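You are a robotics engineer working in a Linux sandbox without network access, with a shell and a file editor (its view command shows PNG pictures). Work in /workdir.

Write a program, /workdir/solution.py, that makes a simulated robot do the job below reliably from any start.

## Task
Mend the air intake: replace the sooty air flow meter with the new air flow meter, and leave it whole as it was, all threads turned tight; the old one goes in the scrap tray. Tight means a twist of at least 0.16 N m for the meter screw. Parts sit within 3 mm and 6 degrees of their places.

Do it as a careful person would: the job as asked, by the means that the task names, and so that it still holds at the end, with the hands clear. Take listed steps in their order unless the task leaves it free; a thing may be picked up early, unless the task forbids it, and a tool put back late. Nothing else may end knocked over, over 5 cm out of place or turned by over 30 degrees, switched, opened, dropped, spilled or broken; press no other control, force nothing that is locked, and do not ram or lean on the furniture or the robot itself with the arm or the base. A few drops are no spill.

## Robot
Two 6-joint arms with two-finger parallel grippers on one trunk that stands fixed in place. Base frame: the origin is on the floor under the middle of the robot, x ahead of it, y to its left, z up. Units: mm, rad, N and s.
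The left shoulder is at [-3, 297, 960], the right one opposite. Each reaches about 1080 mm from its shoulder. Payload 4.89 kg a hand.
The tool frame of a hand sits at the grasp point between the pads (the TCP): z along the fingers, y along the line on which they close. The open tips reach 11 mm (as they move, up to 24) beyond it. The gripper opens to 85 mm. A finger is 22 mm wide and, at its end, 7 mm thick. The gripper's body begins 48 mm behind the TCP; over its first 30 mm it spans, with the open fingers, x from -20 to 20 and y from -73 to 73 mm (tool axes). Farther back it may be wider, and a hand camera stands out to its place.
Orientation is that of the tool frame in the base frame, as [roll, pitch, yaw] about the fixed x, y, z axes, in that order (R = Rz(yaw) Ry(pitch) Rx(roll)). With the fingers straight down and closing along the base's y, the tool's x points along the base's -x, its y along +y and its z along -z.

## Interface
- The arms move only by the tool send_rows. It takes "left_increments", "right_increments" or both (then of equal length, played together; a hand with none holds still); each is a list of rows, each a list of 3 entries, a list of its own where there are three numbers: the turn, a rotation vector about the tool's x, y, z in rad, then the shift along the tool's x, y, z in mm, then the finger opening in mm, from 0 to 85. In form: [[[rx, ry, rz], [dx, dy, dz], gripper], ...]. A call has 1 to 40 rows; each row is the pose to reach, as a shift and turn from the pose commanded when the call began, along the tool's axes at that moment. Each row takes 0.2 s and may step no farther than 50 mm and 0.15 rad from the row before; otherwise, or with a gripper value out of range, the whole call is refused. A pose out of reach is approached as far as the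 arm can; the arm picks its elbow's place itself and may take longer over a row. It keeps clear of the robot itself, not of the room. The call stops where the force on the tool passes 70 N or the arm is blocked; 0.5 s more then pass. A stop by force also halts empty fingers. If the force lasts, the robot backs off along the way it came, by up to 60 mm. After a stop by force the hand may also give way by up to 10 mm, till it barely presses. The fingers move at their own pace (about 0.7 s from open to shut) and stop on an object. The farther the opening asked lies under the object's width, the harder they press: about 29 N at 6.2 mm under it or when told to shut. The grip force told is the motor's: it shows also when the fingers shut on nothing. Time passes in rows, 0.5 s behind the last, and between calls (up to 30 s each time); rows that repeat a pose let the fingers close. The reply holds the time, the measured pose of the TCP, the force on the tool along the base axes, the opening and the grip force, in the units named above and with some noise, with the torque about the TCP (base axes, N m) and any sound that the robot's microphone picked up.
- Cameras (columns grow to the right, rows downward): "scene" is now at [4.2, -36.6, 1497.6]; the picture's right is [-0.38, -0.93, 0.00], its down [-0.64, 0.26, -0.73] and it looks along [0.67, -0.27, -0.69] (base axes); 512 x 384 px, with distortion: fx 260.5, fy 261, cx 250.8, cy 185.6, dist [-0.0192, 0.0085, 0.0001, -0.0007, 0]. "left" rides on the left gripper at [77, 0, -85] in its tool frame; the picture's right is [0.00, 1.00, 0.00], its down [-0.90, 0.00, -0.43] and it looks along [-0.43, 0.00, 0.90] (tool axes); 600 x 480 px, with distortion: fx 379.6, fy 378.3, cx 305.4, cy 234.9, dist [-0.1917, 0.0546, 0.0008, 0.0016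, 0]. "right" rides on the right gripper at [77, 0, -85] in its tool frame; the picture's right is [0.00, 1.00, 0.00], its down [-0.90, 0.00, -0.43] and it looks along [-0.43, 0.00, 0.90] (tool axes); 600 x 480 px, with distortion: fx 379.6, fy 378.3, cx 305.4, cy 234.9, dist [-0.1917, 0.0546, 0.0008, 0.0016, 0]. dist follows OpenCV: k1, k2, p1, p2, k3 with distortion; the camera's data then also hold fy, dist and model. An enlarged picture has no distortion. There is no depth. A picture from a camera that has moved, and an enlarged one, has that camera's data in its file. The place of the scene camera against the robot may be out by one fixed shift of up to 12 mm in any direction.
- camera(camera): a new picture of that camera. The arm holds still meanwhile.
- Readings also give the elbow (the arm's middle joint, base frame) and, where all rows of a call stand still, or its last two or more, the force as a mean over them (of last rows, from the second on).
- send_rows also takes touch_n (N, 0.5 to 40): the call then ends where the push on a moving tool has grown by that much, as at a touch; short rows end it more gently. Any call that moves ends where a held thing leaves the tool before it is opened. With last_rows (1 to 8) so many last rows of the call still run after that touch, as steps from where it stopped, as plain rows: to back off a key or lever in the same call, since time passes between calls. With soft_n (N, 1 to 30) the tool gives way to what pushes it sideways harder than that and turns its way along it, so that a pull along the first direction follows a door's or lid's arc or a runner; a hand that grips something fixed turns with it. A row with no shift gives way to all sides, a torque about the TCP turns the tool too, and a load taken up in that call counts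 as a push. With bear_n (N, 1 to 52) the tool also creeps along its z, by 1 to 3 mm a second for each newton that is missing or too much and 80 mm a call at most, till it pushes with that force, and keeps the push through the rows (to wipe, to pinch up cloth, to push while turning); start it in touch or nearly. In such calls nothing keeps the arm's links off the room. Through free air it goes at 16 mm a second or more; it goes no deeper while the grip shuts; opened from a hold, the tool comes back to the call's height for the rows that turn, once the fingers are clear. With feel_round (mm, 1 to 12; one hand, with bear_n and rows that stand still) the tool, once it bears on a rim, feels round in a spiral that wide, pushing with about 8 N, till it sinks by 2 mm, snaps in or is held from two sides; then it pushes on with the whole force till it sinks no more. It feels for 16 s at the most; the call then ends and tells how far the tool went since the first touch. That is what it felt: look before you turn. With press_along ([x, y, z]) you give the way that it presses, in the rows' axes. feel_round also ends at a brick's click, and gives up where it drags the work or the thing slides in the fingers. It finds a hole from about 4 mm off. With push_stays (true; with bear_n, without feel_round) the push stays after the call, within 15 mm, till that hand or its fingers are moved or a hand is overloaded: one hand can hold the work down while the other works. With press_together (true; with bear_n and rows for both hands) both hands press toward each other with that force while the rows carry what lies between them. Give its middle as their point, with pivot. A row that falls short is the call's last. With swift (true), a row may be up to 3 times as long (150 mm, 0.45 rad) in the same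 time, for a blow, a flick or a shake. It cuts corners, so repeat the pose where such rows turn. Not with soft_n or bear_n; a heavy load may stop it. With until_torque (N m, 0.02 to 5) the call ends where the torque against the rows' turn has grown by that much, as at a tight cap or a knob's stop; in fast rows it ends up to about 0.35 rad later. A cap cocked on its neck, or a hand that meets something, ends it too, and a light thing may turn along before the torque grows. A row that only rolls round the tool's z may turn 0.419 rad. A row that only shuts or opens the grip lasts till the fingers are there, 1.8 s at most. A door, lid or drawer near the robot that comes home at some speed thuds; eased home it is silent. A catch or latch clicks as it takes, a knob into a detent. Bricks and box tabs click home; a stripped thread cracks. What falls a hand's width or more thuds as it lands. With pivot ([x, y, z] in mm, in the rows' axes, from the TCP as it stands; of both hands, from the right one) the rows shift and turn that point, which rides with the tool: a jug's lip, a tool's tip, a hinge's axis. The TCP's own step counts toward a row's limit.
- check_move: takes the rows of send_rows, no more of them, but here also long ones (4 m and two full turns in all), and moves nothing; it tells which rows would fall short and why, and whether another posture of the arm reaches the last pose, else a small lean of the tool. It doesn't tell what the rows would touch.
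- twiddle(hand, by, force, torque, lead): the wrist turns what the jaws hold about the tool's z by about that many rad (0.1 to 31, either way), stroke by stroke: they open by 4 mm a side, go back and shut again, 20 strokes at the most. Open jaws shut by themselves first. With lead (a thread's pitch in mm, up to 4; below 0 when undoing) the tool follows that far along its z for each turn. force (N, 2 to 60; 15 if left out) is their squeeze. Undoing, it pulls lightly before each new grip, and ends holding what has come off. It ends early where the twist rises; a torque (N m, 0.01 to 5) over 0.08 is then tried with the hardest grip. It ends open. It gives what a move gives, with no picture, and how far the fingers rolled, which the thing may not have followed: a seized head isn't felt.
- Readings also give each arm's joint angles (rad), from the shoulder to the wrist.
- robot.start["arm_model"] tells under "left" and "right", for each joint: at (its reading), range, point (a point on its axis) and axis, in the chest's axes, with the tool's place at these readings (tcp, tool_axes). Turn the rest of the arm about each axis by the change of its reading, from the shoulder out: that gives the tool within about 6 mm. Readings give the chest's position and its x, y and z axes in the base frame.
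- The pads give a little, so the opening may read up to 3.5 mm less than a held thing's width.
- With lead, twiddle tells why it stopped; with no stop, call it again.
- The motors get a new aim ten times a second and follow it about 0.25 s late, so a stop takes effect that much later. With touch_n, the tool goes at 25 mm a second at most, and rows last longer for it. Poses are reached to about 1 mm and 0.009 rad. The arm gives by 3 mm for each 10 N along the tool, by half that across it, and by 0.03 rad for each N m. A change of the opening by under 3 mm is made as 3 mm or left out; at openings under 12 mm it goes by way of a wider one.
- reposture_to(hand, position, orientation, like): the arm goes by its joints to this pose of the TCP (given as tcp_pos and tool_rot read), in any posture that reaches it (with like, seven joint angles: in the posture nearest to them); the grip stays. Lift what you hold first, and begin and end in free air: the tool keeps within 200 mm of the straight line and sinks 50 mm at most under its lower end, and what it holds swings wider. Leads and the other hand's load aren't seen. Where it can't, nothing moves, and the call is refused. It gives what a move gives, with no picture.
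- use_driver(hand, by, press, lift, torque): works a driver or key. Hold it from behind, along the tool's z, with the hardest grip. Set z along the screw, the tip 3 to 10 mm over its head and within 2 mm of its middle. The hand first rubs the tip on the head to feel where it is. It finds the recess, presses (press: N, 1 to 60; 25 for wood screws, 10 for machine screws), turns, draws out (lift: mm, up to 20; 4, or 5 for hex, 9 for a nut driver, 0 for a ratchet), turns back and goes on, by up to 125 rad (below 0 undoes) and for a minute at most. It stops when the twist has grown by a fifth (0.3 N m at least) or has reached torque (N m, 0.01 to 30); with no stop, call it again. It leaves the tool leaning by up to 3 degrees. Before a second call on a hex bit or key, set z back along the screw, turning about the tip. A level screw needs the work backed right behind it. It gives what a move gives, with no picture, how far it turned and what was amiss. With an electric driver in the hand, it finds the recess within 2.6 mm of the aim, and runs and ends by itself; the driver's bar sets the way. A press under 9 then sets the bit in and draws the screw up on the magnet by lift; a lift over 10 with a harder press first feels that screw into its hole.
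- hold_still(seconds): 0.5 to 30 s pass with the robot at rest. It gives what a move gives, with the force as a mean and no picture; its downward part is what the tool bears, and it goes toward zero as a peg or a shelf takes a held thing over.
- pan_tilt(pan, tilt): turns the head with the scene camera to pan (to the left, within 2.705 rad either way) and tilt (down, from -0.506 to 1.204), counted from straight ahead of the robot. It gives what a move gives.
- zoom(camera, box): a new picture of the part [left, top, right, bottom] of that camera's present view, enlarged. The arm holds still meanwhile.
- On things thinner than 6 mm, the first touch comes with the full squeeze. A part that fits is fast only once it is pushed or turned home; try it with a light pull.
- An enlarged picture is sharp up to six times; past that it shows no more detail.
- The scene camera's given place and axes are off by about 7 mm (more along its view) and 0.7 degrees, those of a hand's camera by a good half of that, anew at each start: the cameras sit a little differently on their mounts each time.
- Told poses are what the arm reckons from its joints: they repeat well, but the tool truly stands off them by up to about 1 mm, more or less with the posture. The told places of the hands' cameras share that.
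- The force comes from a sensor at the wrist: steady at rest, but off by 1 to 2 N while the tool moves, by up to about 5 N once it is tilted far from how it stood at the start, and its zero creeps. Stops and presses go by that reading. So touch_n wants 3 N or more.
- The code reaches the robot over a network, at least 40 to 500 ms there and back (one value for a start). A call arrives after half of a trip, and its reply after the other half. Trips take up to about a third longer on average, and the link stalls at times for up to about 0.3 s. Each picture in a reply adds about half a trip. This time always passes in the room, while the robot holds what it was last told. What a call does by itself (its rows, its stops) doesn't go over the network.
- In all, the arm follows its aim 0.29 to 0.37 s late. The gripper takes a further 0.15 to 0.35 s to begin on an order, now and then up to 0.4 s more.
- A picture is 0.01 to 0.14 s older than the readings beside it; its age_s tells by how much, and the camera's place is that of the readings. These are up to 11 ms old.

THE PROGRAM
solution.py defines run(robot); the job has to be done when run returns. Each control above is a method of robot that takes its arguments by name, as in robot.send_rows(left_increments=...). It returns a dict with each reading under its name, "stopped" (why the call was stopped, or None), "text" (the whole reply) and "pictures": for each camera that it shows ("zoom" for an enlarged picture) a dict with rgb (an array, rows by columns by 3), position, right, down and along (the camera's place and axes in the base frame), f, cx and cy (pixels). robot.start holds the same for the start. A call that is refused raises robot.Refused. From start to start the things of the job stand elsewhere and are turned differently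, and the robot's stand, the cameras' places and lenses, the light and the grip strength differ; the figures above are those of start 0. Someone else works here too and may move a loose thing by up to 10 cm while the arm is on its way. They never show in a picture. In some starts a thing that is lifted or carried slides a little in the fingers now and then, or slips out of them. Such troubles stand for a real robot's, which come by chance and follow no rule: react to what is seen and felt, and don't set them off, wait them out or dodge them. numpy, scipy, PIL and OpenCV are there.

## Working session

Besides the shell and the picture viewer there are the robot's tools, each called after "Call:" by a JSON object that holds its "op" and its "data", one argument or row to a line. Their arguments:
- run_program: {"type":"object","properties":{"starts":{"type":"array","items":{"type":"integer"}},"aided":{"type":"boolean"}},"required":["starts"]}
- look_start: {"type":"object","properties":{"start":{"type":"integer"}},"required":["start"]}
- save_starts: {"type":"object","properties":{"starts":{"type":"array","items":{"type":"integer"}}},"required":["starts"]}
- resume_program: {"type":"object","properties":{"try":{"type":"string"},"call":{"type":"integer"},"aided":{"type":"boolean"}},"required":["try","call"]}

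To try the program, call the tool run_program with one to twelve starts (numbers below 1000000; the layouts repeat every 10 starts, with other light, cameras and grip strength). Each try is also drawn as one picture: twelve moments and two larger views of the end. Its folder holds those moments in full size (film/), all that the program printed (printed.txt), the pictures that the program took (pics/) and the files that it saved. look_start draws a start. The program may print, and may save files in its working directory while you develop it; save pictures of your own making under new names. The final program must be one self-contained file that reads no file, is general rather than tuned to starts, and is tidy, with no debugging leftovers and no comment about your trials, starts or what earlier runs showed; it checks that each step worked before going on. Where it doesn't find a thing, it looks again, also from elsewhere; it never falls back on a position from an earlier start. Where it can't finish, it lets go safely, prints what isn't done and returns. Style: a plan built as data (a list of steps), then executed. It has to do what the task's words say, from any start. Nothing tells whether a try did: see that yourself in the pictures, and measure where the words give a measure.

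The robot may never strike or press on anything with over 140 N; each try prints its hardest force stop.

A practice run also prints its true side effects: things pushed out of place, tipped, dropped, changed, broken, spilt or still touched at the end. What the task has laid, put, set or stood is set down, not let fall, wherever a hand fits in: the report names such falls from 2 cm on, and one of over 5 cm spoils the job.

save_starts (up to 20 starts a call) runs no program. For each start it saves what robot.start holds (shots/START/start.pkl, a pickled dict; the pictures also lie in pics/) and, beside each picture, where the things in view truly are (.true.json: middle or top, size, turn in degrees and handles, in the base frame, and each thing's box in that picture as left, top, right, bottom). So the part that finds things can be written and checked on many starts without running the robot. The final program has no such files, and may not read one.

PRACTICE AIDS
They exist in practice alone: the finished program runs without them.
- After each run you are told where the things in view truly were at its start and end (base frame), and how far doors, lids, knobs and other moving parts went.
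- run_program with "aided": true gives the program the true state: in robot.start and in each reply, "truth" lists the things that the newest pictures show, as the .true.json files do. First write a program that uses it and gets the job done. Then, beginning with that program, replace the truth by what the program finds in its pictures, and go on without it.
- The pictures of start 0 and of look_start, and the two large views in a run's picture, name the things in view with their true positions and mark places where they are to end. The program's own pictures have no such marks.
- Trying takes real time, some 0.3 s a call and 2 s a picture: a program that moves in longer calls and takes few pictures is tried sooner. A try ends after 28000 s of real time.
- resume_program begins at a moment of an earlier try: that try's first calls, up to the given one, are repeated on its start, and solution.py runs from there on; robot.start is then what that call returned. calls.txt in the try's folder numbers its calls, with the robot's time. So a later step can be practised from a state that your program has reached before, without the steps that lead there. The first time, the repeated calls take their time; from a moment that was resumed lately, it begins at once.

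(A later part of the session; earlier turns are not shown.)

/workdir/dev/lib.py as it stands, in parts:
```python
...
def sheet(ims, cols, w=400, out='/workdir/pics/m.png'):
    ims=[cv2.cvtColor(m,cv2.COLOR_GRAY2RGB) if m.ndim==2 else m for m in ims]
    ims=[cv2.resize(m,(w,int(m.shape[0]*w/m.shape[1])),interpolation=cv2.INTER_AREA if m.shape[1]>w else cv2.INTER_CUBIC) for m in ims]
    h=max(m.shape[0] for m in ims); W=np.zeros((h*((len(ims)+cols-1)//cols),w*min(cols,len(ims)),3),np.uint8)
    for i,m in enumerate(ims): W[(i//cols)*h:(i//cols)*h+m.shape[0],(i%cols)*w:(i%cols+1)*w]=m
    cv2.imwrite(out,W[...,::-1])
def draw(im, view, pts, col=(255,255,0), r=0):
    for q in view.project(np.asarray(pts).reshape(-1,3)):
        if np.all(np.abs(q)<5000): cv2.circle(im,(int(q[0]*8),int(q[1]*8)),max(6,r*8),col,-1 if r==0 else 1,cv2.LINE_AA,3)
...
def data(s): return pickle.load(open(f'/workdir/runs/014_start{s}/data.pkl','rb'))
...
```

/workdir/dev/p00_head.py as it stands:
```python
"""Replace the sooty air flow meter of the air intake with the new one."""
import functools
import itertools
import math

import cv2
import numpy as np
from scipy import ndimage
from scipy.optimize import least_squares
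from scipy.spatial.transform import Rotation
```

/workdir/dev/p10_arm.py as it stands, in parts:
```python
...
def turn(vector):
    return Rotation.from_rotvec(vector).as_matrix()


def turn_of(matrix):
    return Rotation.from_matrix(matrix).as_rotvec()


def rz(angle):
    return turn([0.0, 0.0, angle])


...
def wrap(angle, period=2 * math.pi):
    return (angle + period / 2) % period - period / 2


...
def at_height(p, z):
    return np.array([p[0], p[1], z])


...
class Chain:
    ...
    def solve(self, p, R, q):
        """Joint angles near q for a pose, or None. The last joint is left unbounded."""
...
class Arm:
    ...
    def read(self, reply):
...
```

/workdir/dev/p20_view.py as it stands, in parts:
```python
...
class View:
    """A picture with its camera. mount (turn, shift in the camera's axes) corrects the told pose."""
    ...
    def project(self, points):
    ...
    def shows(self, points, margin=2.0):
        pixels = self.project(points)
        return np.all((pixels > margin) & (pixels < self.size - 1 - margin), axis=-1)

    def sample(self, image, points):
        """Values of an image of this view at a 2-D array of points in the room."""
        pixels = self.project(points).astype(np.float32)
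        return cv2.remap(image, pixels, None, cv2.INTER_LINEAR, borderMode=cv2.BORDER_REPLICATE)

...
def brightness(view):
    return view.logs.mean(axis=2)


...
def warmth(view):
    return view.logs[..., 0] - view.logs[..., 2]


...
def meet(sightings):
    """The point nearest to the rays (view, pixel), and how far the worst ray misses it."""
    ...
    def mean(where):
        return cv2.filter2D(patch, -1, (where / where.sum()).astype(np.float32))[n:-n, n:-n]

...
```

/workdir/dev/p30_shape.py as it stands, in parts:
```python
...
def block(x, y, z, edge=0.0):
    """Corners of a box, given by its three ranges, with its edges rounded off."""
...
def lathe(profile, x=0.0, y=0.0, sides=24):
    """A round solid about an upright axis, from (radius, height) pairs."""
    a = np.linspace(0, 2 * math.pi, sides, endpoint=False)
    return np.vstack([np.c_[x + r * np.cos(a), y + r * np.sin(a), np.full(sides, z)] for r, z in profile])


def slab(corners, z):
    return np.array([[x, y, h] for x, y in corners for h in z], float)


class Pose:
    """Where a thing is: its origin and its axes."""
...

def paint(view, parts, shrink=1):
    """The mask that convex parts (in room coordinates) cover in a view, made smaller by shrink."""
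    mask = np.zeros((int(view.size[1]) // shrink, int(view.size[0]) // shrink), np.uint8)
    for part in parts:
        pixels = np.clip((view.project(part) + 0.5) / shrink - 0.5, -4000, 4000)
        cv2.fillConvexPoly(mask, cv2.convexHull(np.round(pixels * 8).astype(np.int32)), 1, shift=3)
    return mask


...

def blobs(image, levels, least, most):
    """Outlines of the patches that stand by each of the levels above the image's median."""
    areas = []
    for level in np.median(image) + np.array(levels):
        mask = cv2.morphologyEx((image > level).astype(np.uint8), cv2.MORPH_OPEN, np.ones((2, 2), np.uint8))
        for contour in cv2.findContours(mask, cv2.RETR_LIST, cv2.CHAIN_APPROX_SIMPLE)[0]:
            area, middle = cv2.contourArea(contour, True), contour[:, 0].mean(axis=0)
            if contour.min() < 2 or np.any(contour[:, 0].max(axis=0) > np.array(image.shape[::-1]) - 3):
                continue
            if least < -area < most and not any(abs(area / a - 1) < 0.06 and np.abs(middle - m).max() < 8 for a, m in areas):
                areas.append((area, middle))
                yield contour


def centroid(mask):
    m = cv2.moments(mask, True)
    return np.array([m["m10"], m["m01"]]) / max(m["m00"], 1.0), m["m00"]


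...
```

```bash
cd /workdir/dev; python3 - <<'E'
s=open('p00_head.py').read().replace("from scipy.spatial.transform","from scipy.spatial import ConvexHull\nfrom scipy.spatial.transform")
open('p00_head.py','w').write(s)
s=open('p30_shape.py').read()
old=s[s.index("def paint("):s.index("def blobs(")]
new='''class Solid:
    """Convex parts at a pose in the room."""

    def __init__(self, parts, pose):
        self.pose, self.parts = pose, [pose(part) for part in parts]
        self.faces = [np.unique(ConvexHull(part).equations.round(4), axis=0) for part in self.parts]

    def distance(self, points):
        """How far points are outside, never overstated; below 0 inside."""
        return np.min([(points @ f[:, :3].T + f[:, 3]).max(axis=-1) for f in self.faces], axis=0)

    def hides(self, eye, points):
        hidden = np.zeros(points.shape[:-1], bool)
        for f in self.faces:
            rate = (points - eye) @ f[:, :3].T
            at = -(f[:, :3] @ eye + f[:, 3]) / np.where(rate == 0, 1e-9, rate)
            enter, leave = np.where(rate < 0, at, 0.0).max(axis=-1), np.where(rate >= 0, at, 1.0).min(axis=-1)
            hidden |= enter < np.minimum(leave, 0.995)
        return hidden


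def skin(parts, gap):
    """Points spread over a model's corners and edges, about gap apart."""
    points = []
    for part in parts:
        for a, b in itertools.combinations(part[ConvexHull(part).vertices], 2):
            points.append(np.linspace(a, b, 2 + int(np.linalg.norm(a - b) / gap)))
    points = np.vstack(points)
    points = points[Solid(parts, Pose(np.zeros(3))).distance(points) > -0.8]
    chosen, far = [], np.linalg.norm(points - points.mean(axis=0), axis=1)
    while far.max() > gap or not chosen:
        chosen.append(points[far.argmax()])
        far = np.minimum(far if len(chosen) > 1 else np.inf, np.linalg.norm(points - chosen[-1], axis=1))
    return np.array(chosen)


def paint(view, parts, shrink=1):
    """The mask that convex parts (in room coordinates) cover in a view, made smaller by shrink."""
    mask = np.zeros((int(view.size[1]) // shrink, int(view.size[0]) // shrink), np.uint8)
    for part in parts:
        part = part[(part - view.p) @ view.R[:, 2] > 10.0]
        if len(part):
            pixels = np.clip((view.project(part) + 0.5) / shrink - 0.5, -4000, 4000)
            cv2.fillConvexPoly(mask, cv2.convexHull(np.round(pixels * 8).astype(np.int32)), 1, shift=3)
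    return mask


def outline(view, parts, pose, gap, ignored):
    """Points of the model that form its outline in a view, with their outward normals there."""
    placed = [pose(part) for part in parts]
    cover = paint(view, placed) | ignored
    points, normals = [np.zeros((0, 3))], [np.zeros((0, 2))]
    for world in placed:
        pixels = view.project(world)
        hull = cv2.convexHull(pixels.astype(np.float32), returnPoints=False)[:, 0]
        hull = np.r_[hull, hull[0]]
        edges = np.diff(pixels[hull], axis=0)
        lengths = np.linalg.norm(edges, axis=1) + 1e-9
        ends = np.cumsum(lengths)
        along = np.arange(gap / 2, min(ends[-1], 6000.0), gap)
        k = np.searchsorted(ends, along)
        s = (1 - (ends[k] - along) / lengths[k])[:, None]
        points.append(world[hull[k]] * (1 - s) + world[hull[k + 1]] * s)
        normals.append(edges[k][:, ::-1] * [1, -1] / lengths[k][:, None])
    points, normals = np.vstack(points), np.vstack(normals)
    inside = view.shows(points, 5.0)
    points, normals = points[inside], normals[inside]
    outside = np.round(view.project(points) + 2.5 * normals).astype(int)
    free = cover[outside[:, 1], outside[:, 0]] == 0
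    return points[free], normals[free]


def find_edges(image, pixels, normals, reach, least):
    """Offsets along the normals to the best fall of the image, and whether there is one."""
    steps = np.arange(-math.ceil(reach) - 2, math.ceil(reach) + 3, dtype=float)
    lines = (pixels[:, None] + normals[:, None] * steps[None, :, None]).astype(np.float32)
    profile = cv2.remap(image, lines, None, cv2.INTER_LINEAR, borderMode=cv2.BORDER_REPLICATE)
    fall = profile[:, :-2] - profile[:, 2:]
    steps = steps[1:-1]
    best = (fall * np.exp(-0.5 * (steps / (reach + 1)) ** 2))[:, 1:-1].argmax(axis=1) + 1
    rows = np.arange(len(best))
    before, peak, after = fall[rows, best - 1], fall[rows, best], fall[rows, best + 1]
    shift = np.clip((after - before) / np.maximum(4 * peak - 2 * before - 2 * after, 1e-6), -0.5, 0.5)
    return steps[best] + shift, peak > least


def fit_outline(views, feature, parts, pose, stiff, reaches, least, solids=(), ignored=None, axes=np.eye(3)):
    """Move a model till its outline lies on the edges where the feature falls outwards. stiff
    holds the expected errors (turns about and shifts along axes; 0 locks one), reaches the search
    widths in mm. Returns the pose and the share of the outline that found its edge."""
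    stiff = np.array(stiff, float)
    free = stiff > 0
    images = [feature(view) for view in views]
    ignored = ignored or [0] * len(views)
    first, total, share = pose, np.zeros(6), 0.0
    for reach in reaches:
        rows, misses, count = [np.zeros((0, 6))], [np.zeros(0)], 0
        for view, image, mask in zip(views, images, ignored):
            scale = view.scale(pose.p)
            world, normals = outline(view, parts, pose, max(3.0, 0.4 * scale), mask)
            for solid in solids:
                seen = ~solid.hides(view.p, world)
                world, normals = world[seen], normals[seen]
            if not len(world):
                continue
            pixels = view.project(world)
            offsets, good = find_edges(image, pixels, normals, max(1.5, reach * scale), least)
            pull = np.stack([((view.project(world + 0.1 * e) - pixels) * normals).sum(axis=1) for e in np.eye(3)], -1)
            rows.append((np.c_[np.cross(world - pose.p, pull) @ axes, pull @ axes] * 10 / scale)[good])
            misses.append(offsets[good] / scale)
            count += len(world)
        J, miss = np.vstack(rows)[:, free], np.concatenate(misses)
        if len(miss) < 8:
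            return first, 0.0
        width = max(reach / 3, 0.5 / scale, 0.1)
        hold, step = (3 * width / stiff[free]) ** 2, np.zeros(free.sum())
        for _ in range(6):
            weight = 1 / (1 + ((miss - J @ step) / width) ** 2)
            step = np.linalg.solve(J.T @ (J * weight[:, None]) + np.diag(hold),
                                   J.T @ (miss * weight) - hold * total[free])
        share = np.sum(np.abs(miss - J @ step) < max(0.4, 1.2 / scale)) / count
        total[free] += step
        full = np.zeros(6)
        full[free] = step
        pose = Pose(pose.p + axes @ full[3:], turn(axes @ full[:3]) @ pose.R)
    return pose, share


'''
s=s.replace(old,new)
s+='''

def silhouette(view, image, around, size, ignored):
    """The patches near a point on which the image stands out from the background."""
    rows, columns = np.indices(image.shape)
    pixel = view.project(around)
    near = (np.hypot(columns - pixel[0], rows - pixel[1]) < size * view.scale(around)) & (ignored == 0)
    if near.sum() < 100:
        return np.zeros(image.shape, np.uint8)
    low, high = np.percentile(image[near], [45, 95])
    mask = cv2.morphologyEx(((image > 0.4 * low + 0.6 * high) & (ignored == 0)).astype(np.uint8),
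                            cv2.MORPH_OPEN, np.ones((3, 3), np.uint8))
    labels, count = ndimage.label(mask)
    weights = np.bincount(labels[near], minlength=count + 1) * (np.arange(count + 1) > 0)
    return ndimage.binary_fill_holes((weights > 0.25 * weights.max())[labels]).astype(np.uint8)


def search_pose(views, feature, parts, around, solids, ignored, hulls=None):
    """The pose of a thing that may lie any way near a point, from several views of it, and the
    share of its outline that is borne out. solids are what it can neither enter nor be seen through."""
    points = skin(parts, 8.0)
    middle = points.mean(axis=0)
    points, size = points - middle, np.linalg.norm(points - middle, axis=1).max()
    masks = [silhouette(view, feature(view), around, size, mask) for view, mask in zip(views, ignored)]
    if not all(mask.any() for mask in masks):
        return None, 0.0
    around = meet([(view, centroid(mask)[0]) for view, mask in zip(views, masks)])[0]

    pitch, n = size / 14, 22
    grid = around + pitch * np.moveaxis(np.mgrid[-n:n + 1, -n:n + 1, -n:n + 1], 0, -1).reshape(2 * n + 1, -1, 3)
    outside = sum(np.clip(-solid.distance(grid), 0, None) for solid in solids)
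    for view, mask, unknown in zip(views, masks, ignored):
        away = view.sample(cv2.distanceTransform(1 - (mask | unknown), cv2.DIST_L2, 3), grid) / view.scale(around)
        for solid in solids:
            away[solid.hides(view.p, grid)] = 0.0
        outside = np.maximum(outside, away)
    outside = ndimage.gaussian_filter(outside.reshape([2 * n + 1] * 3), 0.5)
    field = np.stack([outside, *np.gradient(outside, pitch)], -1)

    turns = Rotation.random(900, random_state=1).as_matrix()
    shifts = np.zeros((len(turns), 1, 3))
    for step in range(24):
        arms = points @ turns.transpose(0, 2, 1)
        cells = np.clip(np.round((arms + shifts) / pitch).astype(int) + n, 0, 2 * n)
        values = field[cells[..., 0], cells[..., 1], cells[..., 2]]
        cost, push = (values[..., 0] ** 2).mean(axis=1), -values[..., 1:] * values[..., :1]
        shifts += 2.5 * push.mean(axis=1, keepdims=True)
        turns = turn(4.0 * np.cross(arms, push).mean(axis=1) / size ** 2) @ turns
        if step in (7, 15):
            keep = np.argsort(cost)[:len(cost) // 3]
            turns, shifts = turns[keep], shifts[keep]

    small = [mask[2::4, 2::4][:mask.shape[0] // 4, :mask.shape[1] // 4] for mask in masks]
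    ranked = []
    for R, shift, miss in zip(turns, shifts[:, 0], cost):
        pose = Pose(around + shift - R @ middle, R)
        covered = [(paint(view, [pose(part) for part in parts], 4) & mask).sum() / max(mask.sum(), 1)
                   for view, mask in zip(views, small)]
        ranked.append((np.mean(covered) - 0.1 * math.sqrt(miss), pose))
    tried, best = [], (None, 0.0)
    for _, pose in sorted(ranked, key=lambda r: -r[0]):
        if len(tried) < 4 and all(np.linalg.norm(turn_of(pose.R.T @ other.R)) > 0.5 for other in tried):
            tried.append(pose)
            fit = fit_outline(views, feature, parts, pose, [0.3] * 3 + [8] * 3, [5, 4, 3, 2, 1.5, 1], 0.1, solids, ignored)
            best = max(best, fit, key=lambda f: f[1])
            search_pose.log.append((round(_, 2), round(fit[1], 2)))
    search_pose.masks = masks
    return best
search_pose.log = []
'''
open('p30_shape.py','w').write(s)
E
cat > t10.py <<'E'
exec(open('lib.py').read())
ims=[]; print(len(skin(METER,8.)))
for s in range(20,30):
    d=data(s); T=d['T']; m=np.load(f'mount{s}.npy'); t0=time.process_time()
    def tp(n,off=(0,0,0)): return Pose(at_height(T[n]['centre'],740),rz(np.radians(T[n]['yaw'])))@Pose(off)
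    stand=Solid(STAND,tp('meter stand')); intake=Solid(INTAKE,tp('sooty air flow meter',(0,-5,95))); bench=Solid([block((-2000,2000),(-2000,2000),(-100,0))],Pose([0,0,740]))
    V=[View(p,m) for p in d['new']][:3]
    ign=[cv2.dilate(paint(v,intake.parts),np.ones((15,15),np.uint8)) for v in V]
    t=T['new air flow meter']; search_pose.log=[]
    P,sh=search_pose(V,blackness,METER,np.array(t['centre'])+[6,-8,5],[stand,bench],ign)
    print(s,P([0,4.7,-13])-t['centre'],round(np.degrees(P.yaw)),t['yaw'],round(np.degrees(P.tilt)),t['tilt'],round(sh,2),search_pose.log,round(time.process_time()-t0,1), 'low',round(min(P(p)[:,2].min() for p in METER),1))
    for v,mk in zip(V,search_pose.masks):
        im=v.rgb.copy(); im[...,2][mk>0]=160; draw(im,v,outline(v,METER,P,4,0)[0],(255,0,0)); ims.append(im)
sheet(ims,6,330)
E
python3 t10.py
```

```text
57
20 [ 0.707  0.473 -0.247] 96 97.0 3 3 0.67 [(np.float64(0.91), np.float64(0.67)), (np.float64(0.75), np.float64(0.19)), (np.float64(0.74), np.float64(0.47)), (np.float64(0.7), np.float64(0.65))] 0.8 low 745.2
21 [1.296 0.232 1.118] -2 -2.0 5 4 0.62 [(np.float64(0.9), np.float64(0.61)), (np.float64(0.77), np.float64(0.62)), (np.float64(0.69), np.float64(0.2)), (np.float64(0.67), np.float64(0.23))] 0.7 low 745.4
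22 [-0.911  0.948  0.763] -133 -134.0 66 66 0.62 [(np.float64(0.73), np.float64(0.62)), (np.float64(0.63), np.float64(0.2)), (np.float64(0.6), np.float64(0.17)), (np.float64(0.58), np.float64(0.28))] 0.7 low 739.7
23 [-0.253  0.471  1.128] -123 -123.0 82 81 0.54 [(np.float64(0.79), np.float64(0.54)), (np.float64(0.74), np.float64(0.39)), (np.float64(0.73), np.float64(0.43)), (np.float64(0.7), np.float64(0.42))] 0.7 low 740.6
24 [0.511 0.389 0.187] 83 83.0 81 81 0.56 [(np.float64(0.82), np.float64(0.56)), (np.float64(0.75), np.float64(0.49)), (np.float64(0.68), np.float64(0.46)), (np.float64(0.59), np.float64(0.44))] 0.7 low 740.2
25 [0.068 0.013 0.193] -25 -26.0 82 81 0.58 [(np.float64(0.77), np.float64(0.58)), (np.float64(0.66), np.float64(0.24)), (np.float64(0.6), np.float64(0.57)), (np.float64(0.57), np.float64(0.39))] 0.7 low 739.5
26 [ 0.641 -0.338 -0.419] -1 -1.0 82 81 0.68 [(np.float64(0.59), np.float64(0.51)), (np.float64(0.57), np.float64(0.68)), (np.float64(0.55), np.float64(0.29)), (np.float64(0.52), np.float64(0.49))] 0.7 low 739.1
27 [ 0.518 -0.18   0.367] -103 -103.0 82 81 0.57 [(np.float64(0.79), np.float64(0.57)), (np.float64(0.72), np.float64(0.5)), (np.float64(0.69), np.float64(0.39)), (np.float64(0.65), np.float64(0.29))] 0.7 low 739.7
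28 [-0.336 -0.348  0.177] 153 152.0 6 5 0.64 [(np.float64(0.85), np.float64(0.63)), (np.float64(0.67), np.float64(0.64)), (np.float64(0.65), np.float64(0.24)), (np.float64(0.64), np.float64(0.2))] 0.7 low 744.5
29 [ 0.55  -0.565 -0.056] -41 -41.0 82 81 0.61 [(np.float64(0.81), np.float64(0.61)), (np.float64(0.67), np.float64(0.45)), (np.float64(0.66), np.float64(0.41)), (np.float64(0.64), np.float64(0.22))] 0.7 low 739.3
```

View /workdir/pics/m.png

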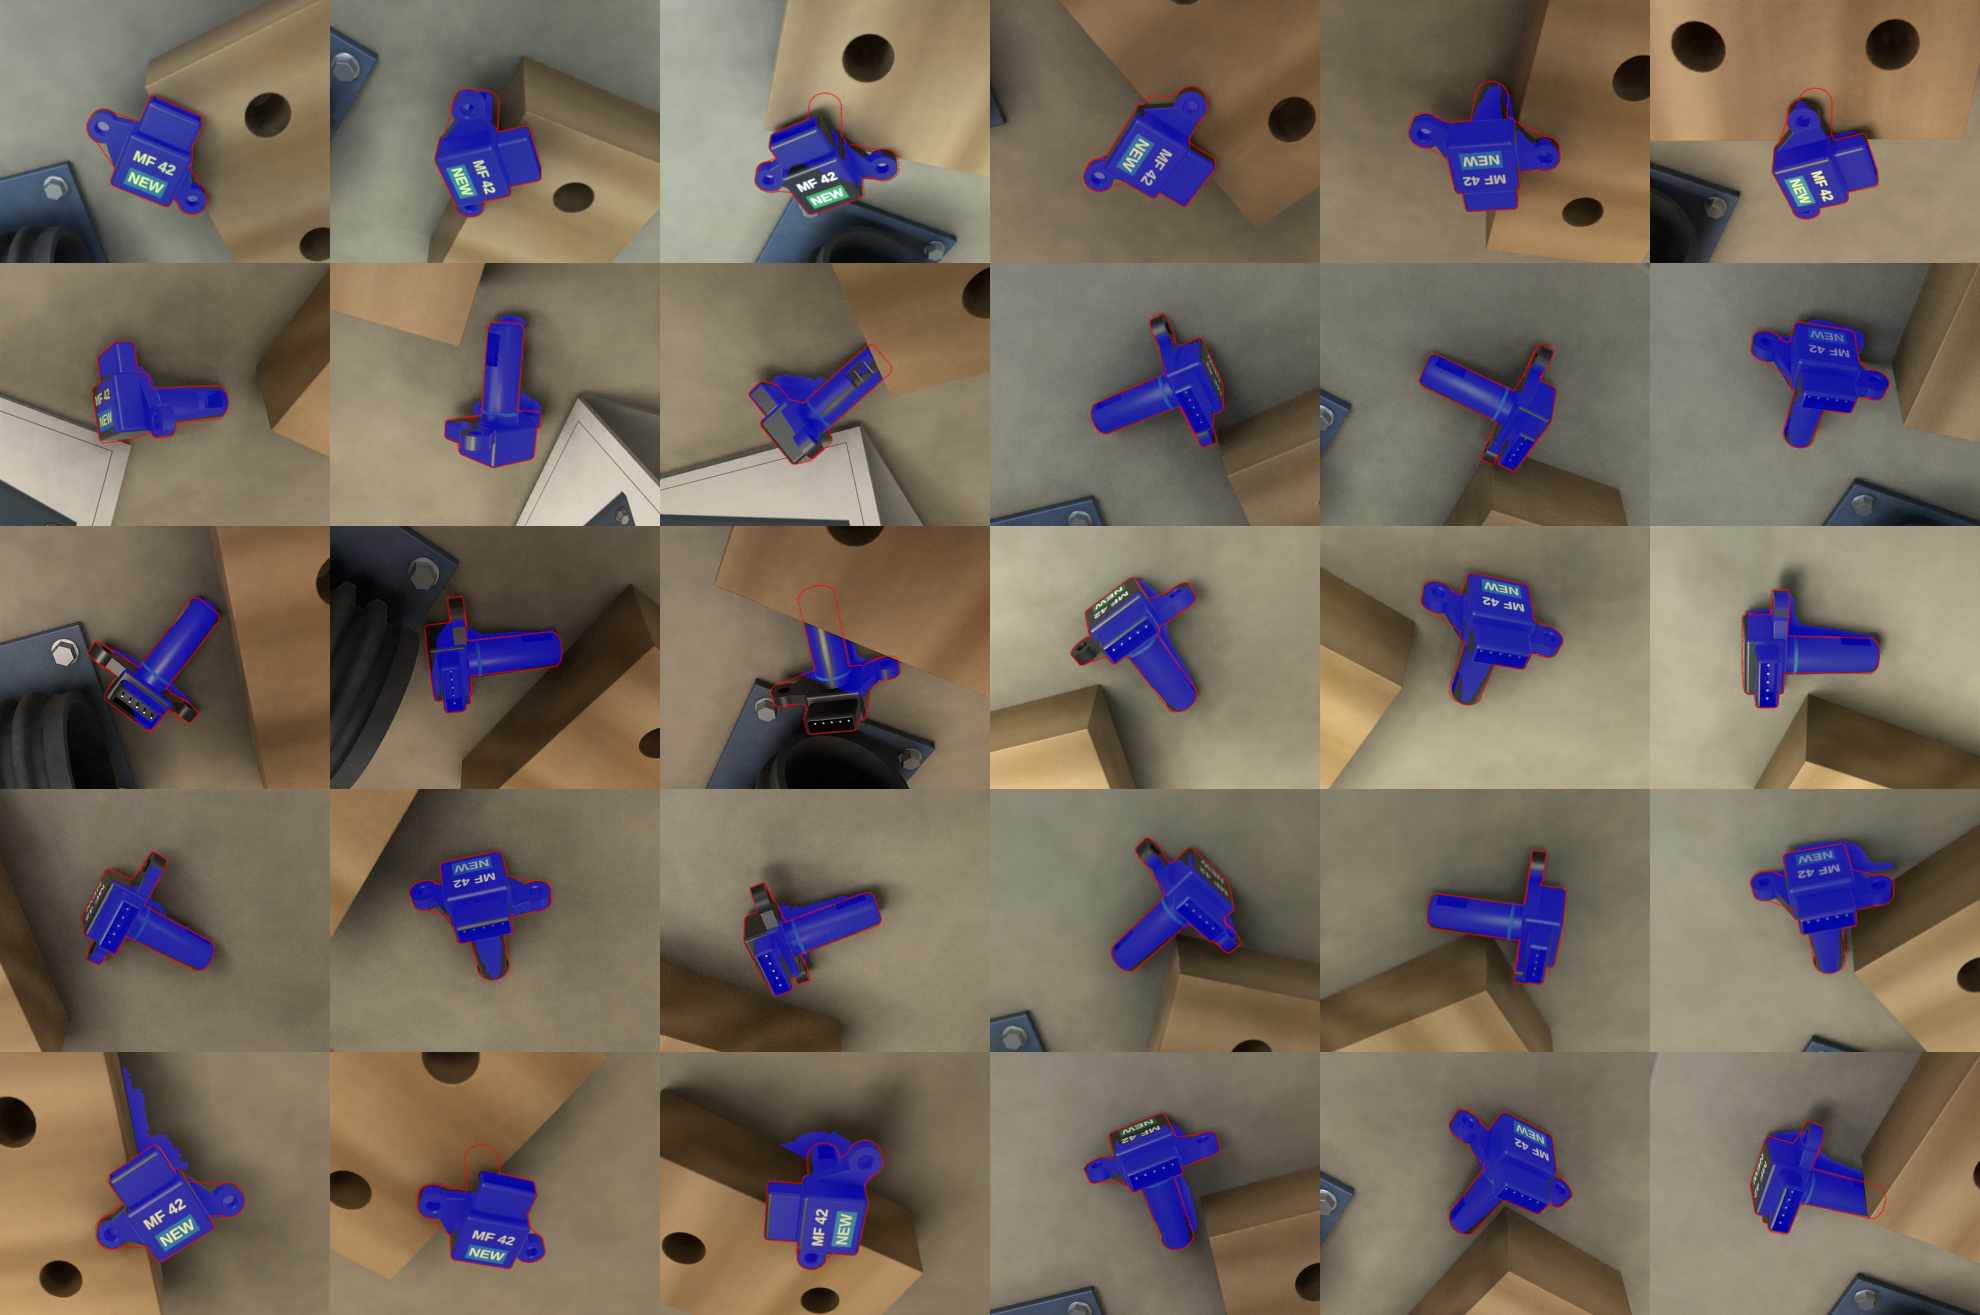

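```bash
cd /workdir/dev; cat > t11.py <<'E'
exec(open('lib.py').read())
import os
S=[]
for s in range(20,30):
    d=data(s); T=d['T']; m=np.load(f'mount{s}.npy')
    def tp(n,off=(0,0,0)): return Pose(at_height(T[n]['centre'],740),rz(np.radians(T[n]['yaw'])))@Pose(off)
    stand=Solid(STAND,tp('meter stand')); intake=Solid(INTAKE,tp('sooty air flow meter',(0,-5,95))); bench=Solid([block((-2000,2000),(-2000,2000),(-100,0))],Pose([0,0,740]))
    V=[View(p,m) for p in d['new']]
    ign=[cv2.dilate(paint(v,intake.parts),np.ones((15,15),np.uint8)) for v in V]
    P,sh=search_pose(V,blackness,METER,np.array(T['new air flow meter']['centre']),[stand,bench],ign)
    S.append([V,ign,[stand],P])
for k in (0,1,2,3,4.5):
    f=lambda v: -brightness(v)-k*warmth(v)
    print(k,np.array([fit_outline(V,f,METER,P,[.1]*3+[3]*3,[2,1.5,1],.1,so,ign)[1] for V,ign,so,P in S]))
names='hx0 hx1 y0 y1 top ed cx0 cx1 y2 c0 c1 ce e1x e1y e2x e2y er eh wh pr pl ch w1a w1b w2a w2b ww or_ oz0 oz1'.split()
x0=np.array([-14,14,-13,13,18,2,-11.8,11.8,27,4,13.5,1.2,-25,5,24,-11,6.7,6.2,5.6,8.2,44,2,-10,12,-11.7,4.5,6.3,8.8,-2.5,-5])
def model(x):
    globals().update(dict(zip(names,x)))
    return [block((hx0,hx1),(y0,y1),(0,top),ed),block((cx0,cx1),(y1-3,y2),(c0,c1),ce),
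      lathe([(er,0),(er,eh)],e1x,e1y,16),lathe([(er,0),(er,eh)],e2x,e2y,16),
      slab([(-13,w1a),(-13,w1b),(e1x+1,e1y+ww),(e1x-2,e1y-ww)],(0,wh)),slab([(13,w2a),(13,w2b),(e2x+2,e2y+ww),(e2x-1,e2y-ww)],(0,wh)),
      lathe([(pr,0),(pr,-pl+ch),(pr-ch,-pl)],sides=20),lathe([(or_,oz0),(or_,oz1)],sides=20)]
x=x0.copy(); f=lambda v: -brightness(v)-1*warmth(v)
for it,reach in enumerate([1.5,1.2,1,.8]):
    obs=[]
    for E in S:
        V,ign,so,P=E; E[3],sh=fit_outline(V,f,model(x),P,[.1]*3+[3]*3,[1.5,1],.1,so,ign); P=E[3]; print(round(sh,2),end=' ')
        for v,ig in zip(V,ign):
            w,nr=outline(v,model(x),P,6,ig); k=~so[0].hides(v.p,w); w,nr=w[k],nr[k]; px=v.project(w); o,g=find_edges(f(v),px,nr,reach*v.scale(P.p),.1); obs.append((v,P,(px+nr*o[:,None])[g]))
    def res(y):
        parts=model(y); out=[(y-x0)*.3]
        for v,P,e in obs:
            D=[]
            for part in parts:
                q=v.project(P(part)); a=q[cv2.convexHull(q.astype(np.float32),returnPoints=False)[:,0]]; b=np.roll(a,-1,0)-a; n=b[:,::-1]*[1,-1]/(np.linalg.norm(b,axis=1,keepdims=True)+1e-9)
                D.append((e@n.T-(a*n).sum(1)).max(1))
            out.append(np.min(D,0)/v.scale(P.p))
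        return np.concatenate(out)
    ft=least_squares(res,x,loss='cauchy',f_scale=.25,max_nfev=6,diff_step=1e-3); x=ft.x
    print('\n',' '.join(f'{n}={v:.2f}' for n,v in zip(names,x)),np.median(np.abs(ft.fun)))
ims=[]
for i,j in ((0,0),(1,0),(8,0),(5,1),(6,0),(2,1)):
    v=S[i][0][j]; P=S[i][3]; im=cv2.resize((255*(v.rgb/255.)**.7).astype(np.uint8),None,fx=1,fy=1); 
    for q in v.project(outline(v,model(x),P,5,0)[0]): im[int(round(q[1])),int(round(q[0]))]=(255,0,0)
    c=v.project(P([0,0,-8])); ims.append(cv2.getRectSubPix(im,(330,330),(float(round(c[0]))+.5,float(round(c[1]))+.5)))
sheet(ims,3,660)
E
python3 t11.py
```

```text
0 [0.736 0.696 0.662 0.584 0.568 0.578 0.715 0.62  0.626 0.639]
1 [0.733 0.657 0.648 0.584 0.568 0.56  0.706 0.589 0.632 0.617]
2 [0.713 0.609 0.615 0.565 0.553 0.551 0.689 0.569 0.602 0.587]
3 [0.685 0.565 0.588 0.544 0.517 0.516 0.643 0.532 0.587 0.55 ]
4.5 [0.657 0.535 0.547 0.533 0.49  0.483 0.577 0.505 0.574 0.495]
0.72 0.66 0.67 0.59 0.57 0.57 0.72 0.6 0.65 0.65 
 hx0=-13.56 hx1=13.69 y0=-12.44 y1=12.79 top=17.78 ed=1.24 cx0=-11.56 cx1=11.56 y2=26.85 c0=4.17 c1=13.54 ce=1.26 e1x=-24.86 e1y=5.08 e2x=23.88 e2y=-10.84 er=6.58 eh=6.13 wh=5.82 pr=7.98 pl=44.07 ch=2.12 w1a=-10.72 w1b=11.42 w2a=-13.53 w2b=6.35 ww=0.35 or_=8.90 oz0=-2.90 oz1=-5.68 0.19618389150682142
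0.83 0.76 0.74 0.74 0.59 0.69 0.77 0.75 0.78 0.76 
 hx0=-13.52 hx1=13.70 y0=-12.44 y1=12.77 top=17.77 ed=1.32 cx0=-11.58 cx1=11.58 y2=26.81 c0=4.26 c1=13.58 ce=1.33 e1x=-24.94 e1y=5.08 e2x=23.91 e2y=-10.82 er=6.51 eh=6.12 wh=6.06 pr=7.95 pl=44.12 ch=2.15 w1a=-10.90 w1b=12.13 w2a=-14.01 w2b=9.05 ww=-2.82 or_=8.84 oz0=-6.37 oz1=-5.79 0.16803448974530397
0.88 0.8 0.74 0.75 0.58 0.71 0.78 0.79 0.81 0.8 
 hx0=-13.53 hx1=13.72 y0=-12.49 y1=12.74 top=17.76 ed=1.38 cx0=-11.56 cx1=11.59 y2=26.80 c0=4.29 c1=13.61 ce=1.36 e1x=-24.88 e1y=5.08 e2x=23.85 e2y=-10.80 er=6.54 eh=6.07 wh=5.95 pr=7.96 pl=44.16 ch=2.13 w1a=-11.06 w1b=12.31 w2a=-13.73 w2b=9.14 ww=-2.59 or_=8.79 oz0=-6.46 oz1=-5.90 0.1658652655930299
0.88 0.81 0.73 0.75 0.59 0.71 0.79 0.78 0.82 0.81 
 hx0=-13.54 hx1=13.73 y0=-12.56 y1=12.77 top=17.74 ed=1.44 cx0=-11.55 cx1=11.61 y2=26.80 c0=4.30 c1=13.63 ce=1.40 e1x=-24.87 e1y=5.09 e2x=23.85 e2y=-10.80 er=6.54 eh=6.03 wh=5.88 pr=7.95 pl=44.19 ch=2.09 w1a=-11.12 w1b=12.34 w2a=-13.65 w2b=9.25 ww=-2.66 or_=8.78 oz0=-6.55 oz1=-5.91 0.16247739579495196
```

View /workdir/pics/m.png

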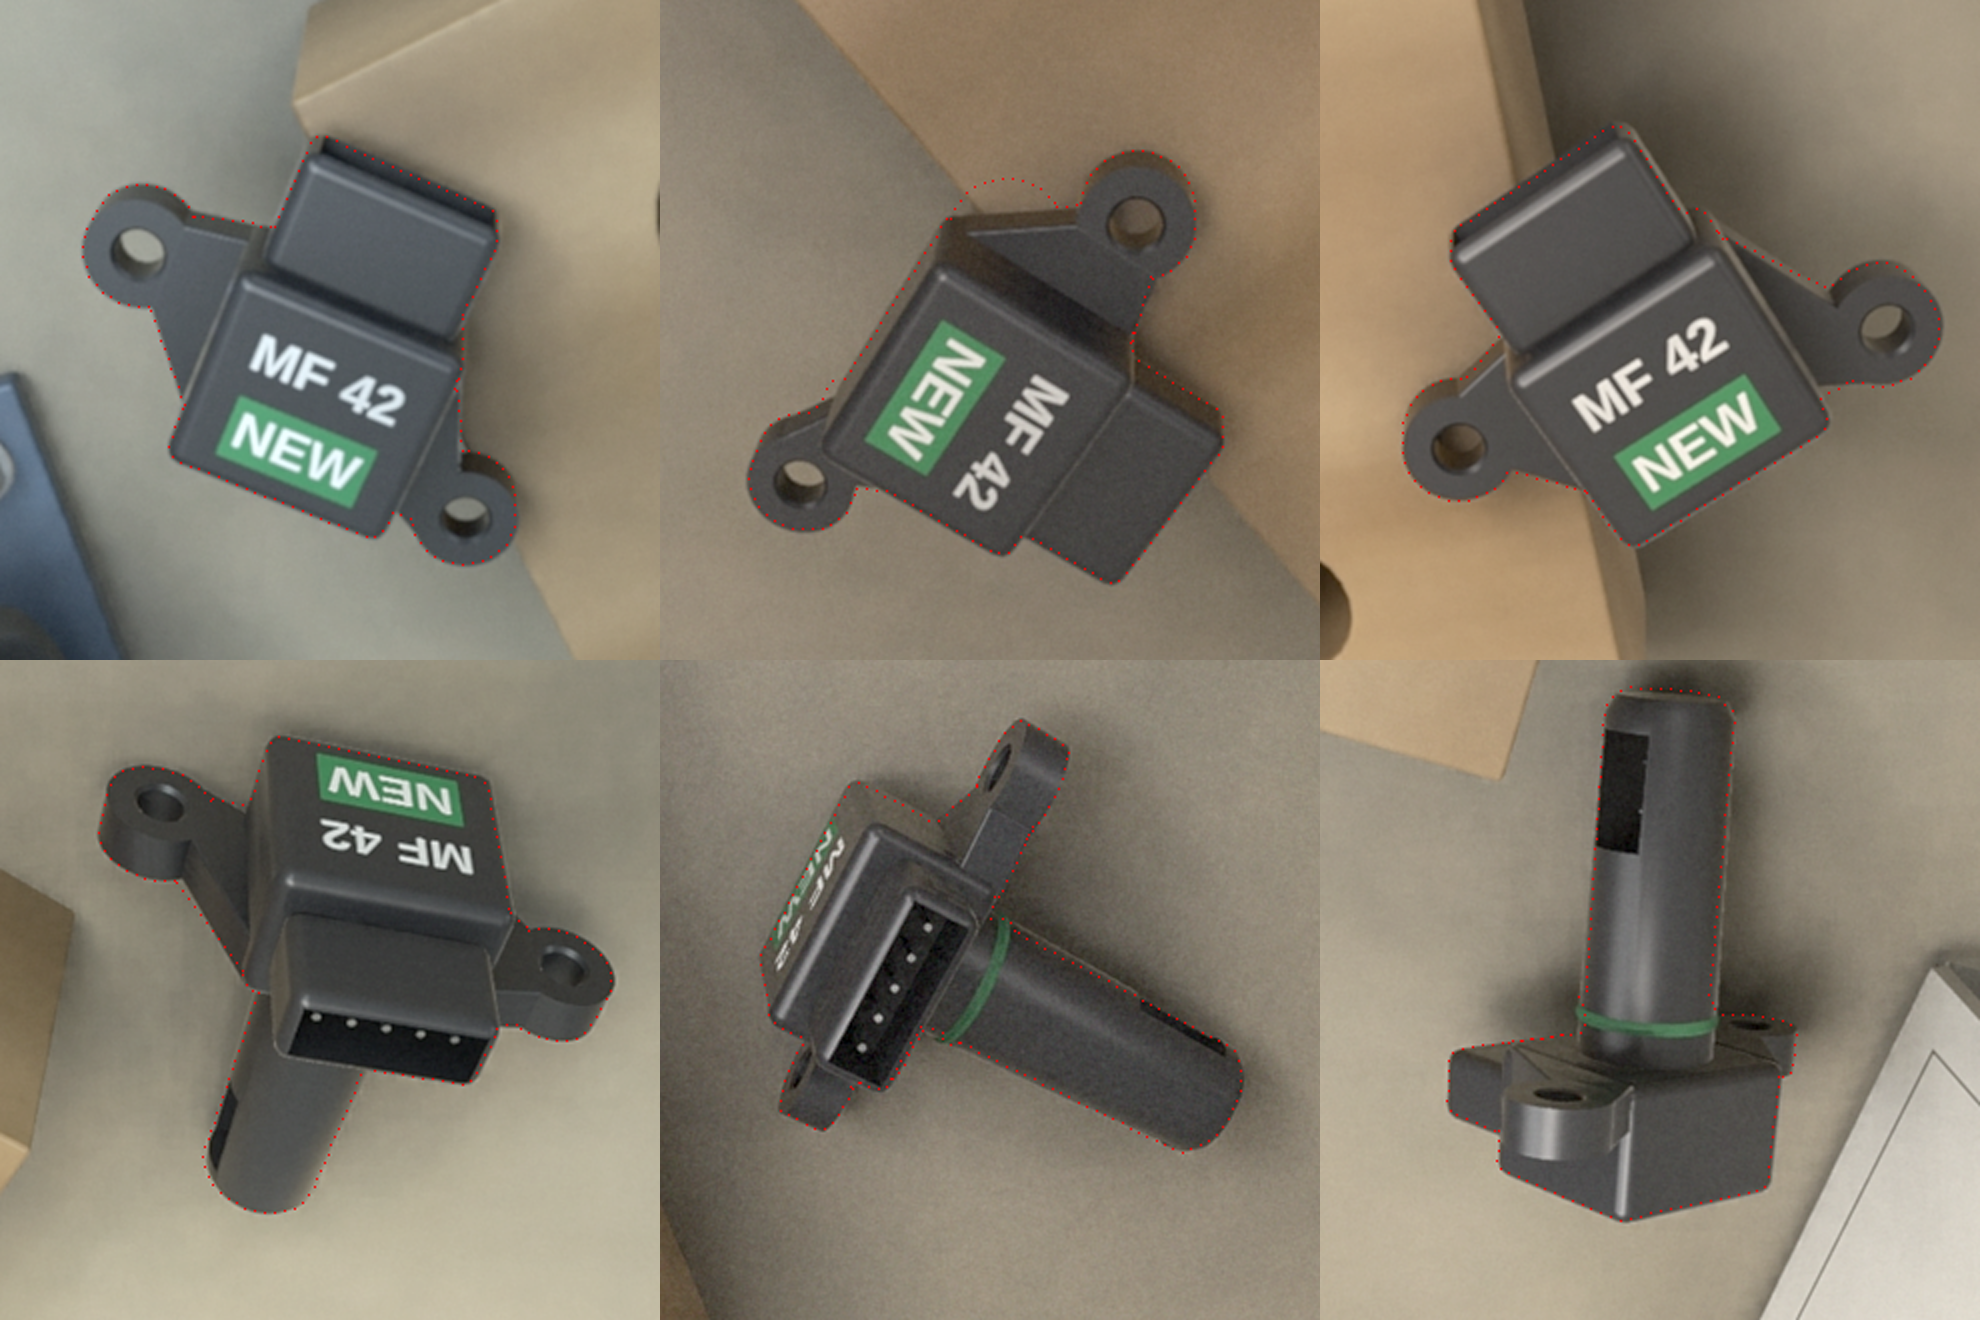

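```bash
cd /workdir/dev; python3 - <<'E'
s=open('t11.py').read()
s=s.replace("w1a w1b w2a w2b ww or_ oz0 oz1","w1a w1b w2a w2b w1c w1d w2c w2d").replace("-10,12,-11.7,4.5,6.3,8.8,-2.5,-5]","-11,12,-13,8,-0.5,9,-14.5,-3]")
s=s.replace("(e1x+1,e1y+ww),(e1x-2,e1y-ww)","(-22,w1c),(-22,w1d)").replace("(e2x+2,e2y+ww),(e2x-1,e2y-ww)","(21,w2c),(21,w2d)").replace("lathe([(or_,oz0),(or_,oz1)],sides=20)","lathe([(8.8,-5.6),(8.8,-6.6)],sides=20)")
s=s.replace("for k in (0,1,2,3,4.5):","for k in ():").replace("[1.5,1.2,1,.8]","[1.5,1,.8]")
open('t11.py','w').write(s)
E
python3 t11.py
cat > t12.py <<'E'
exec(open('lib.py').read())
S=[]
names='rf ca z0 z1 z2 r2 z3 r3 z4 r4 top r5 n0 n1 nz1 n2 nz2'.split()
x0=np.array([15.,.07,76,118,72,11.5,122,12.5,121,12.5,126,10,9,12,61,9.5,69])
def model(x):
    globals().update(dict(zip(names,x)))
    H=[(rf*math.cos(a),rf*math.sin(a)) for k in range(6) for a in (k*np.pi/3-ca,k*np.pi/3+ca)]
    return [np.vstack([slab(H,(z0,z1)),lathe([(r2,z2),(r3,z3)])]),lathe([(r4,z4),(r5,top)]),lathe([(n0,56),(n1,nz1),(n2,nz2)])]
for s in range(20,30):
    d=data(s); T=d['T']['green screwdriver']; m=np.load(f'mount{s}.npy')
    V=[View(p,m) for p in d['driver']]
    P=Pose(at_height(T['centre'],745),rz(np.radians(T['yaw'])))
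    P,sh=fit_outline(V,greenness,model(x0),P,[0,0,0,3,3,0],[3,2,1],.05); S.append([V,P,T])
x=x0.copy(); f=greenness
for it,reach in enumerate([2,1.5,1,.8]):
    obs=[]
    for E in S:
        V,P,T=E; E[1],sh=fit_outline(V,f,model(x),P,[.01,.01,0,3,3,.5],[1.5,1],.05); P=E[1]; print(round(sh,2),end=' ')
        for v in V:
            w,nr=outline(v,model(x),P,6,0); px=v.project(w); o,g=find_edges(f(v),px,nr,reach*v.scale(P.p),.05); obs.append((v,P,(px+nr*o[:,None])[g]))
    def res(y):
        parts=model(y); out=[(y-x0)*.3]
        for v,P,e in obs:
            D=[]
            for part in parts:
                q=v.project(P(part)); a=q[cv2.convexHull(q.astype(np.float32),returnPoints=False)[:,0]]; b=np.roll(a,-1,0)-a; n=b[:,::-1]*[1,-1]/(np.linalg.norm(b,axis=1,keepdims=True)+1e-9)
                D.append((e@n.T-(a*n).sum(1)).max(1))
            out.append(np.min(D,0)/v.scale(P.p))
        return np.concatenate(out)
    ft=least_squares(res,x,loss='cauchy',f_scale=.25,max_nfev=6,diff_step=1e-3); x=ft.x
    print('\n',' '.join(f'{n}={v:.2f}' for n,v in zip(names,x)),np.median(np.abs(ft.fun)))
for V,P,T in S:
    r=[fit_outline(V,f,model(x),P@Pose([0,0,0],rz(np.radians(a))),[.02,.02,.3,3,3,3],[2,1.5,1,.7,.5],.05) for a in (-25,-10,10,25)]
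    print(T['yaw'],[(round(np.degrees(wrap(p.yaw-np.radians(T['yaw']),np.pi/3)),1),round(sh,2)) for p,sh in r],P([0,0,63])-T['centre'],np.degrees(P.tilt).round(1))
ims=[]
for i,j in ((0,0),(1,0),(8,1),(5,1),(6,2),(2,2)):
    v=S[i][0][j]; P=S[i][1]; im=v.rgb.copy()
    for q in v.project(outline(v,model(x),P,5,0)[0]): im[int(round(q[1])),int(round(q[0]))]=(255,0,0)
    c=v.project(P([0,0,95])); ims.append(cv2.getRectSubPix(im,(150,300),(float(round(c[0]))+.5,float(round(c[1]))+.5)))
sheet(ims,6,330)
E
python3 t12.py | sed 's/np.float64//g'
```

```text
0.78 0.67 0.65 0.61 0.58 0.6 0.73 0.65 0.7 0.67 
 hx0=-13.51 hx1=13.72 y0=-12.51 y1=12.79 top=17.82 ed=1.34 cx0=-11.56 cx1=11.57 y2=26.82 c0=4.22 c1=13.54 ce=1.26 e1x=-24.90 e1y=5.03 e2x=23.95 e2y=-10.84 er=6.54 eh=6.17 wh=6.09 pr=7.97 pl=44.07 ch=2.12 w1a=-11.58 w1b=11.84 w2a=-11.31 w2b=11.16 w1c=0.59 w1d=8.99 w2c=-16.31 w2d=-7.15 0.18352539136470633
0.9 0.81 0.74 0.76 0.59 0.72 0.79 0.79 0.82 0.8 
 hx0=-13.51 hx1=13.76 y0=-12.52 y1=12.76 top=17.81 ed=1.44 cx0=-11.56 cx1=11.59 y2=26.78 c0=4.30 c1=13.58 ce=1.32 e1x=-24.94 e1y=5.01 e2x=23.97 e2y=-10.82 er=6.49 eh=6.12 wh=6.12 pr=7.96 pl=44.13 ch=2.16 w1a=-11.40 w1b=11.74 w2a=-11.23 w2b=11.09 w1c=0.60 w1d=10.08 w2c=-16.13 w2d=-7.25 0.15363185139935814
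0.92 0.84 0.76 0.77 0.6 0.73 0.8 0.8 0.84 0.83 
 hx0=-13.53 hx1=13.76 y0=-12.59 y1=12.77 top=17.79 ed=1.51 cx0=-11.55 cx1=11.61 y2=26.78 c0=4.31 c1=13.62 ce=1.37 e1x=-24.92 e1y=5.02 e2x=23.95 e2y=-10.80 er=6.49 eh=6.08 wh=6.06 pr=7.95 pl=44.17 ch=2.13 w1a=-11.40 w1b=11.71 w2a=-11.22 w2b=10.99 w1c=0.61 w1d=10.12 w2c=-16.07 w2d=-7.07 0.15046865129046463
0.54 0.52 0.57 0.53 0.57 0.59 0.61 0.53 0.52 0.59 
 rf=15.19 ca=-0.00 z0=76.63 z1=119.04 z2=73.46 r2=11.96 z3=124.32 r3=11.47 z4=121.80 r4=13.85 top=126.15 r5=9.69 n0=10.93 n1=12.32 nz1=60.67 n2=10.60 nz2=69.07 0.18891725707185972
0.84 0.79 0.77 0.81 0.72 0.8 0.84 0.83 0.8 0.81 
 rf=15.24 ca=0.01 z0=79.46 z1=119.25 z2=75.37 r2=13.40 z3=124.40 r3=11.34 z4=122.51 r4=12.87 top=126.28 r5=9.54 n0=11.06 n1=12.28 nz1=60.59 n2=10.57 nz2=69.08 0.16534384530293186
0.88 0.88 0.86 0.86 0.87 0.89 0.91 0.93 0.85 0.9 
 rf=15.24 ca=-0.00 z0=79.46 z1=119.25 z2=75.37 r2=13.40 z3=124.40 r3=11.34 z4=122.51 r4=12.87 top=126.27 r5=9.54 n0=11.06 n1=12.28 nz1=60.59 n2=10.57 nz2=69.08 0.15603474302022685
0.89 0.88 0.86 0.87 0.84 0.9 0.91 0.92 0.87 0.9 
 rf=15.24 ca=0.00 z0=79.46 z1=119.25 z2=75.37 r2=13.40 z3=124.40 r3=11.34 z4=122.51 r4=12.87 top=126.27 r5=9.54 n0=11.07 n1=12.28 nz1=60.59 n2=10.57 nz2=69.08 0.152714594266271
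-26.0 [((1.1), (0.9)), ((1.2), (0.9)), ((1.2), (0.9)), ((1.2), (0.9))] [-0.094  0.035  0.058] 0.4
-49.0 [((-1.1), (0.88)), ((-1.0), (0.88)), ((-0.9), (0.87)), ((-0.8), (0.88))] [0.292 0.14  0.861] 0.1
-47.0 [((2.9), (0.92)), ((2.7), (0.87)), ((2.8), (0.87)), ((2.8), (0.87))] [-1.175  0.741 -0.154] 0.4
-46.0 [((1.0), (0.87)), ((0.8), (0.88)), ((0.9), (0.88)), ((0.9), (0.88))] [-0.184  0.734  0.884] 0.1
-19.0 [((-0.3), (0.83)), ((0.2), (0.81)), ((0.2), (0.81)), ((0.2), (0.8))] [ 0.414 -0.622 -0.066] 0.5
-27.0 [((25.5), (0.59)), ((-0.1), (0.91)), ((-0.1), (0.9)), ((10.6), (0.65))] [-0.468  1.128  0.229] 0.2
-44.0 [((-0.7), (0.91)), ((-0.7), (0.9)), ((-0.7), (0.91)), ((-8.7), (0.73))] [ 0.236 -0.003 -0.153] 0.2
-14.0 [((-1.8), (0.95)), ((-1.6), (0.93)), ((-1.6), (0.93)), ((-1.4), (0.94))] [0.723 0.096 0.612] 0.2
-40.0 [((-1.6), (0.84)), ((0.4), (0.86)), ((0.4), (0.86)), ((-26.2), (0.58))] [-0.097 -0.228  0.716] 0.2
-5.0 [((29.6), (0.63)), ((-0.1), (0.89)), ((-0.1), (0.89)), ((22.5), (0.63))] [-0.09   0.202 -0.44 ] 0.1
```

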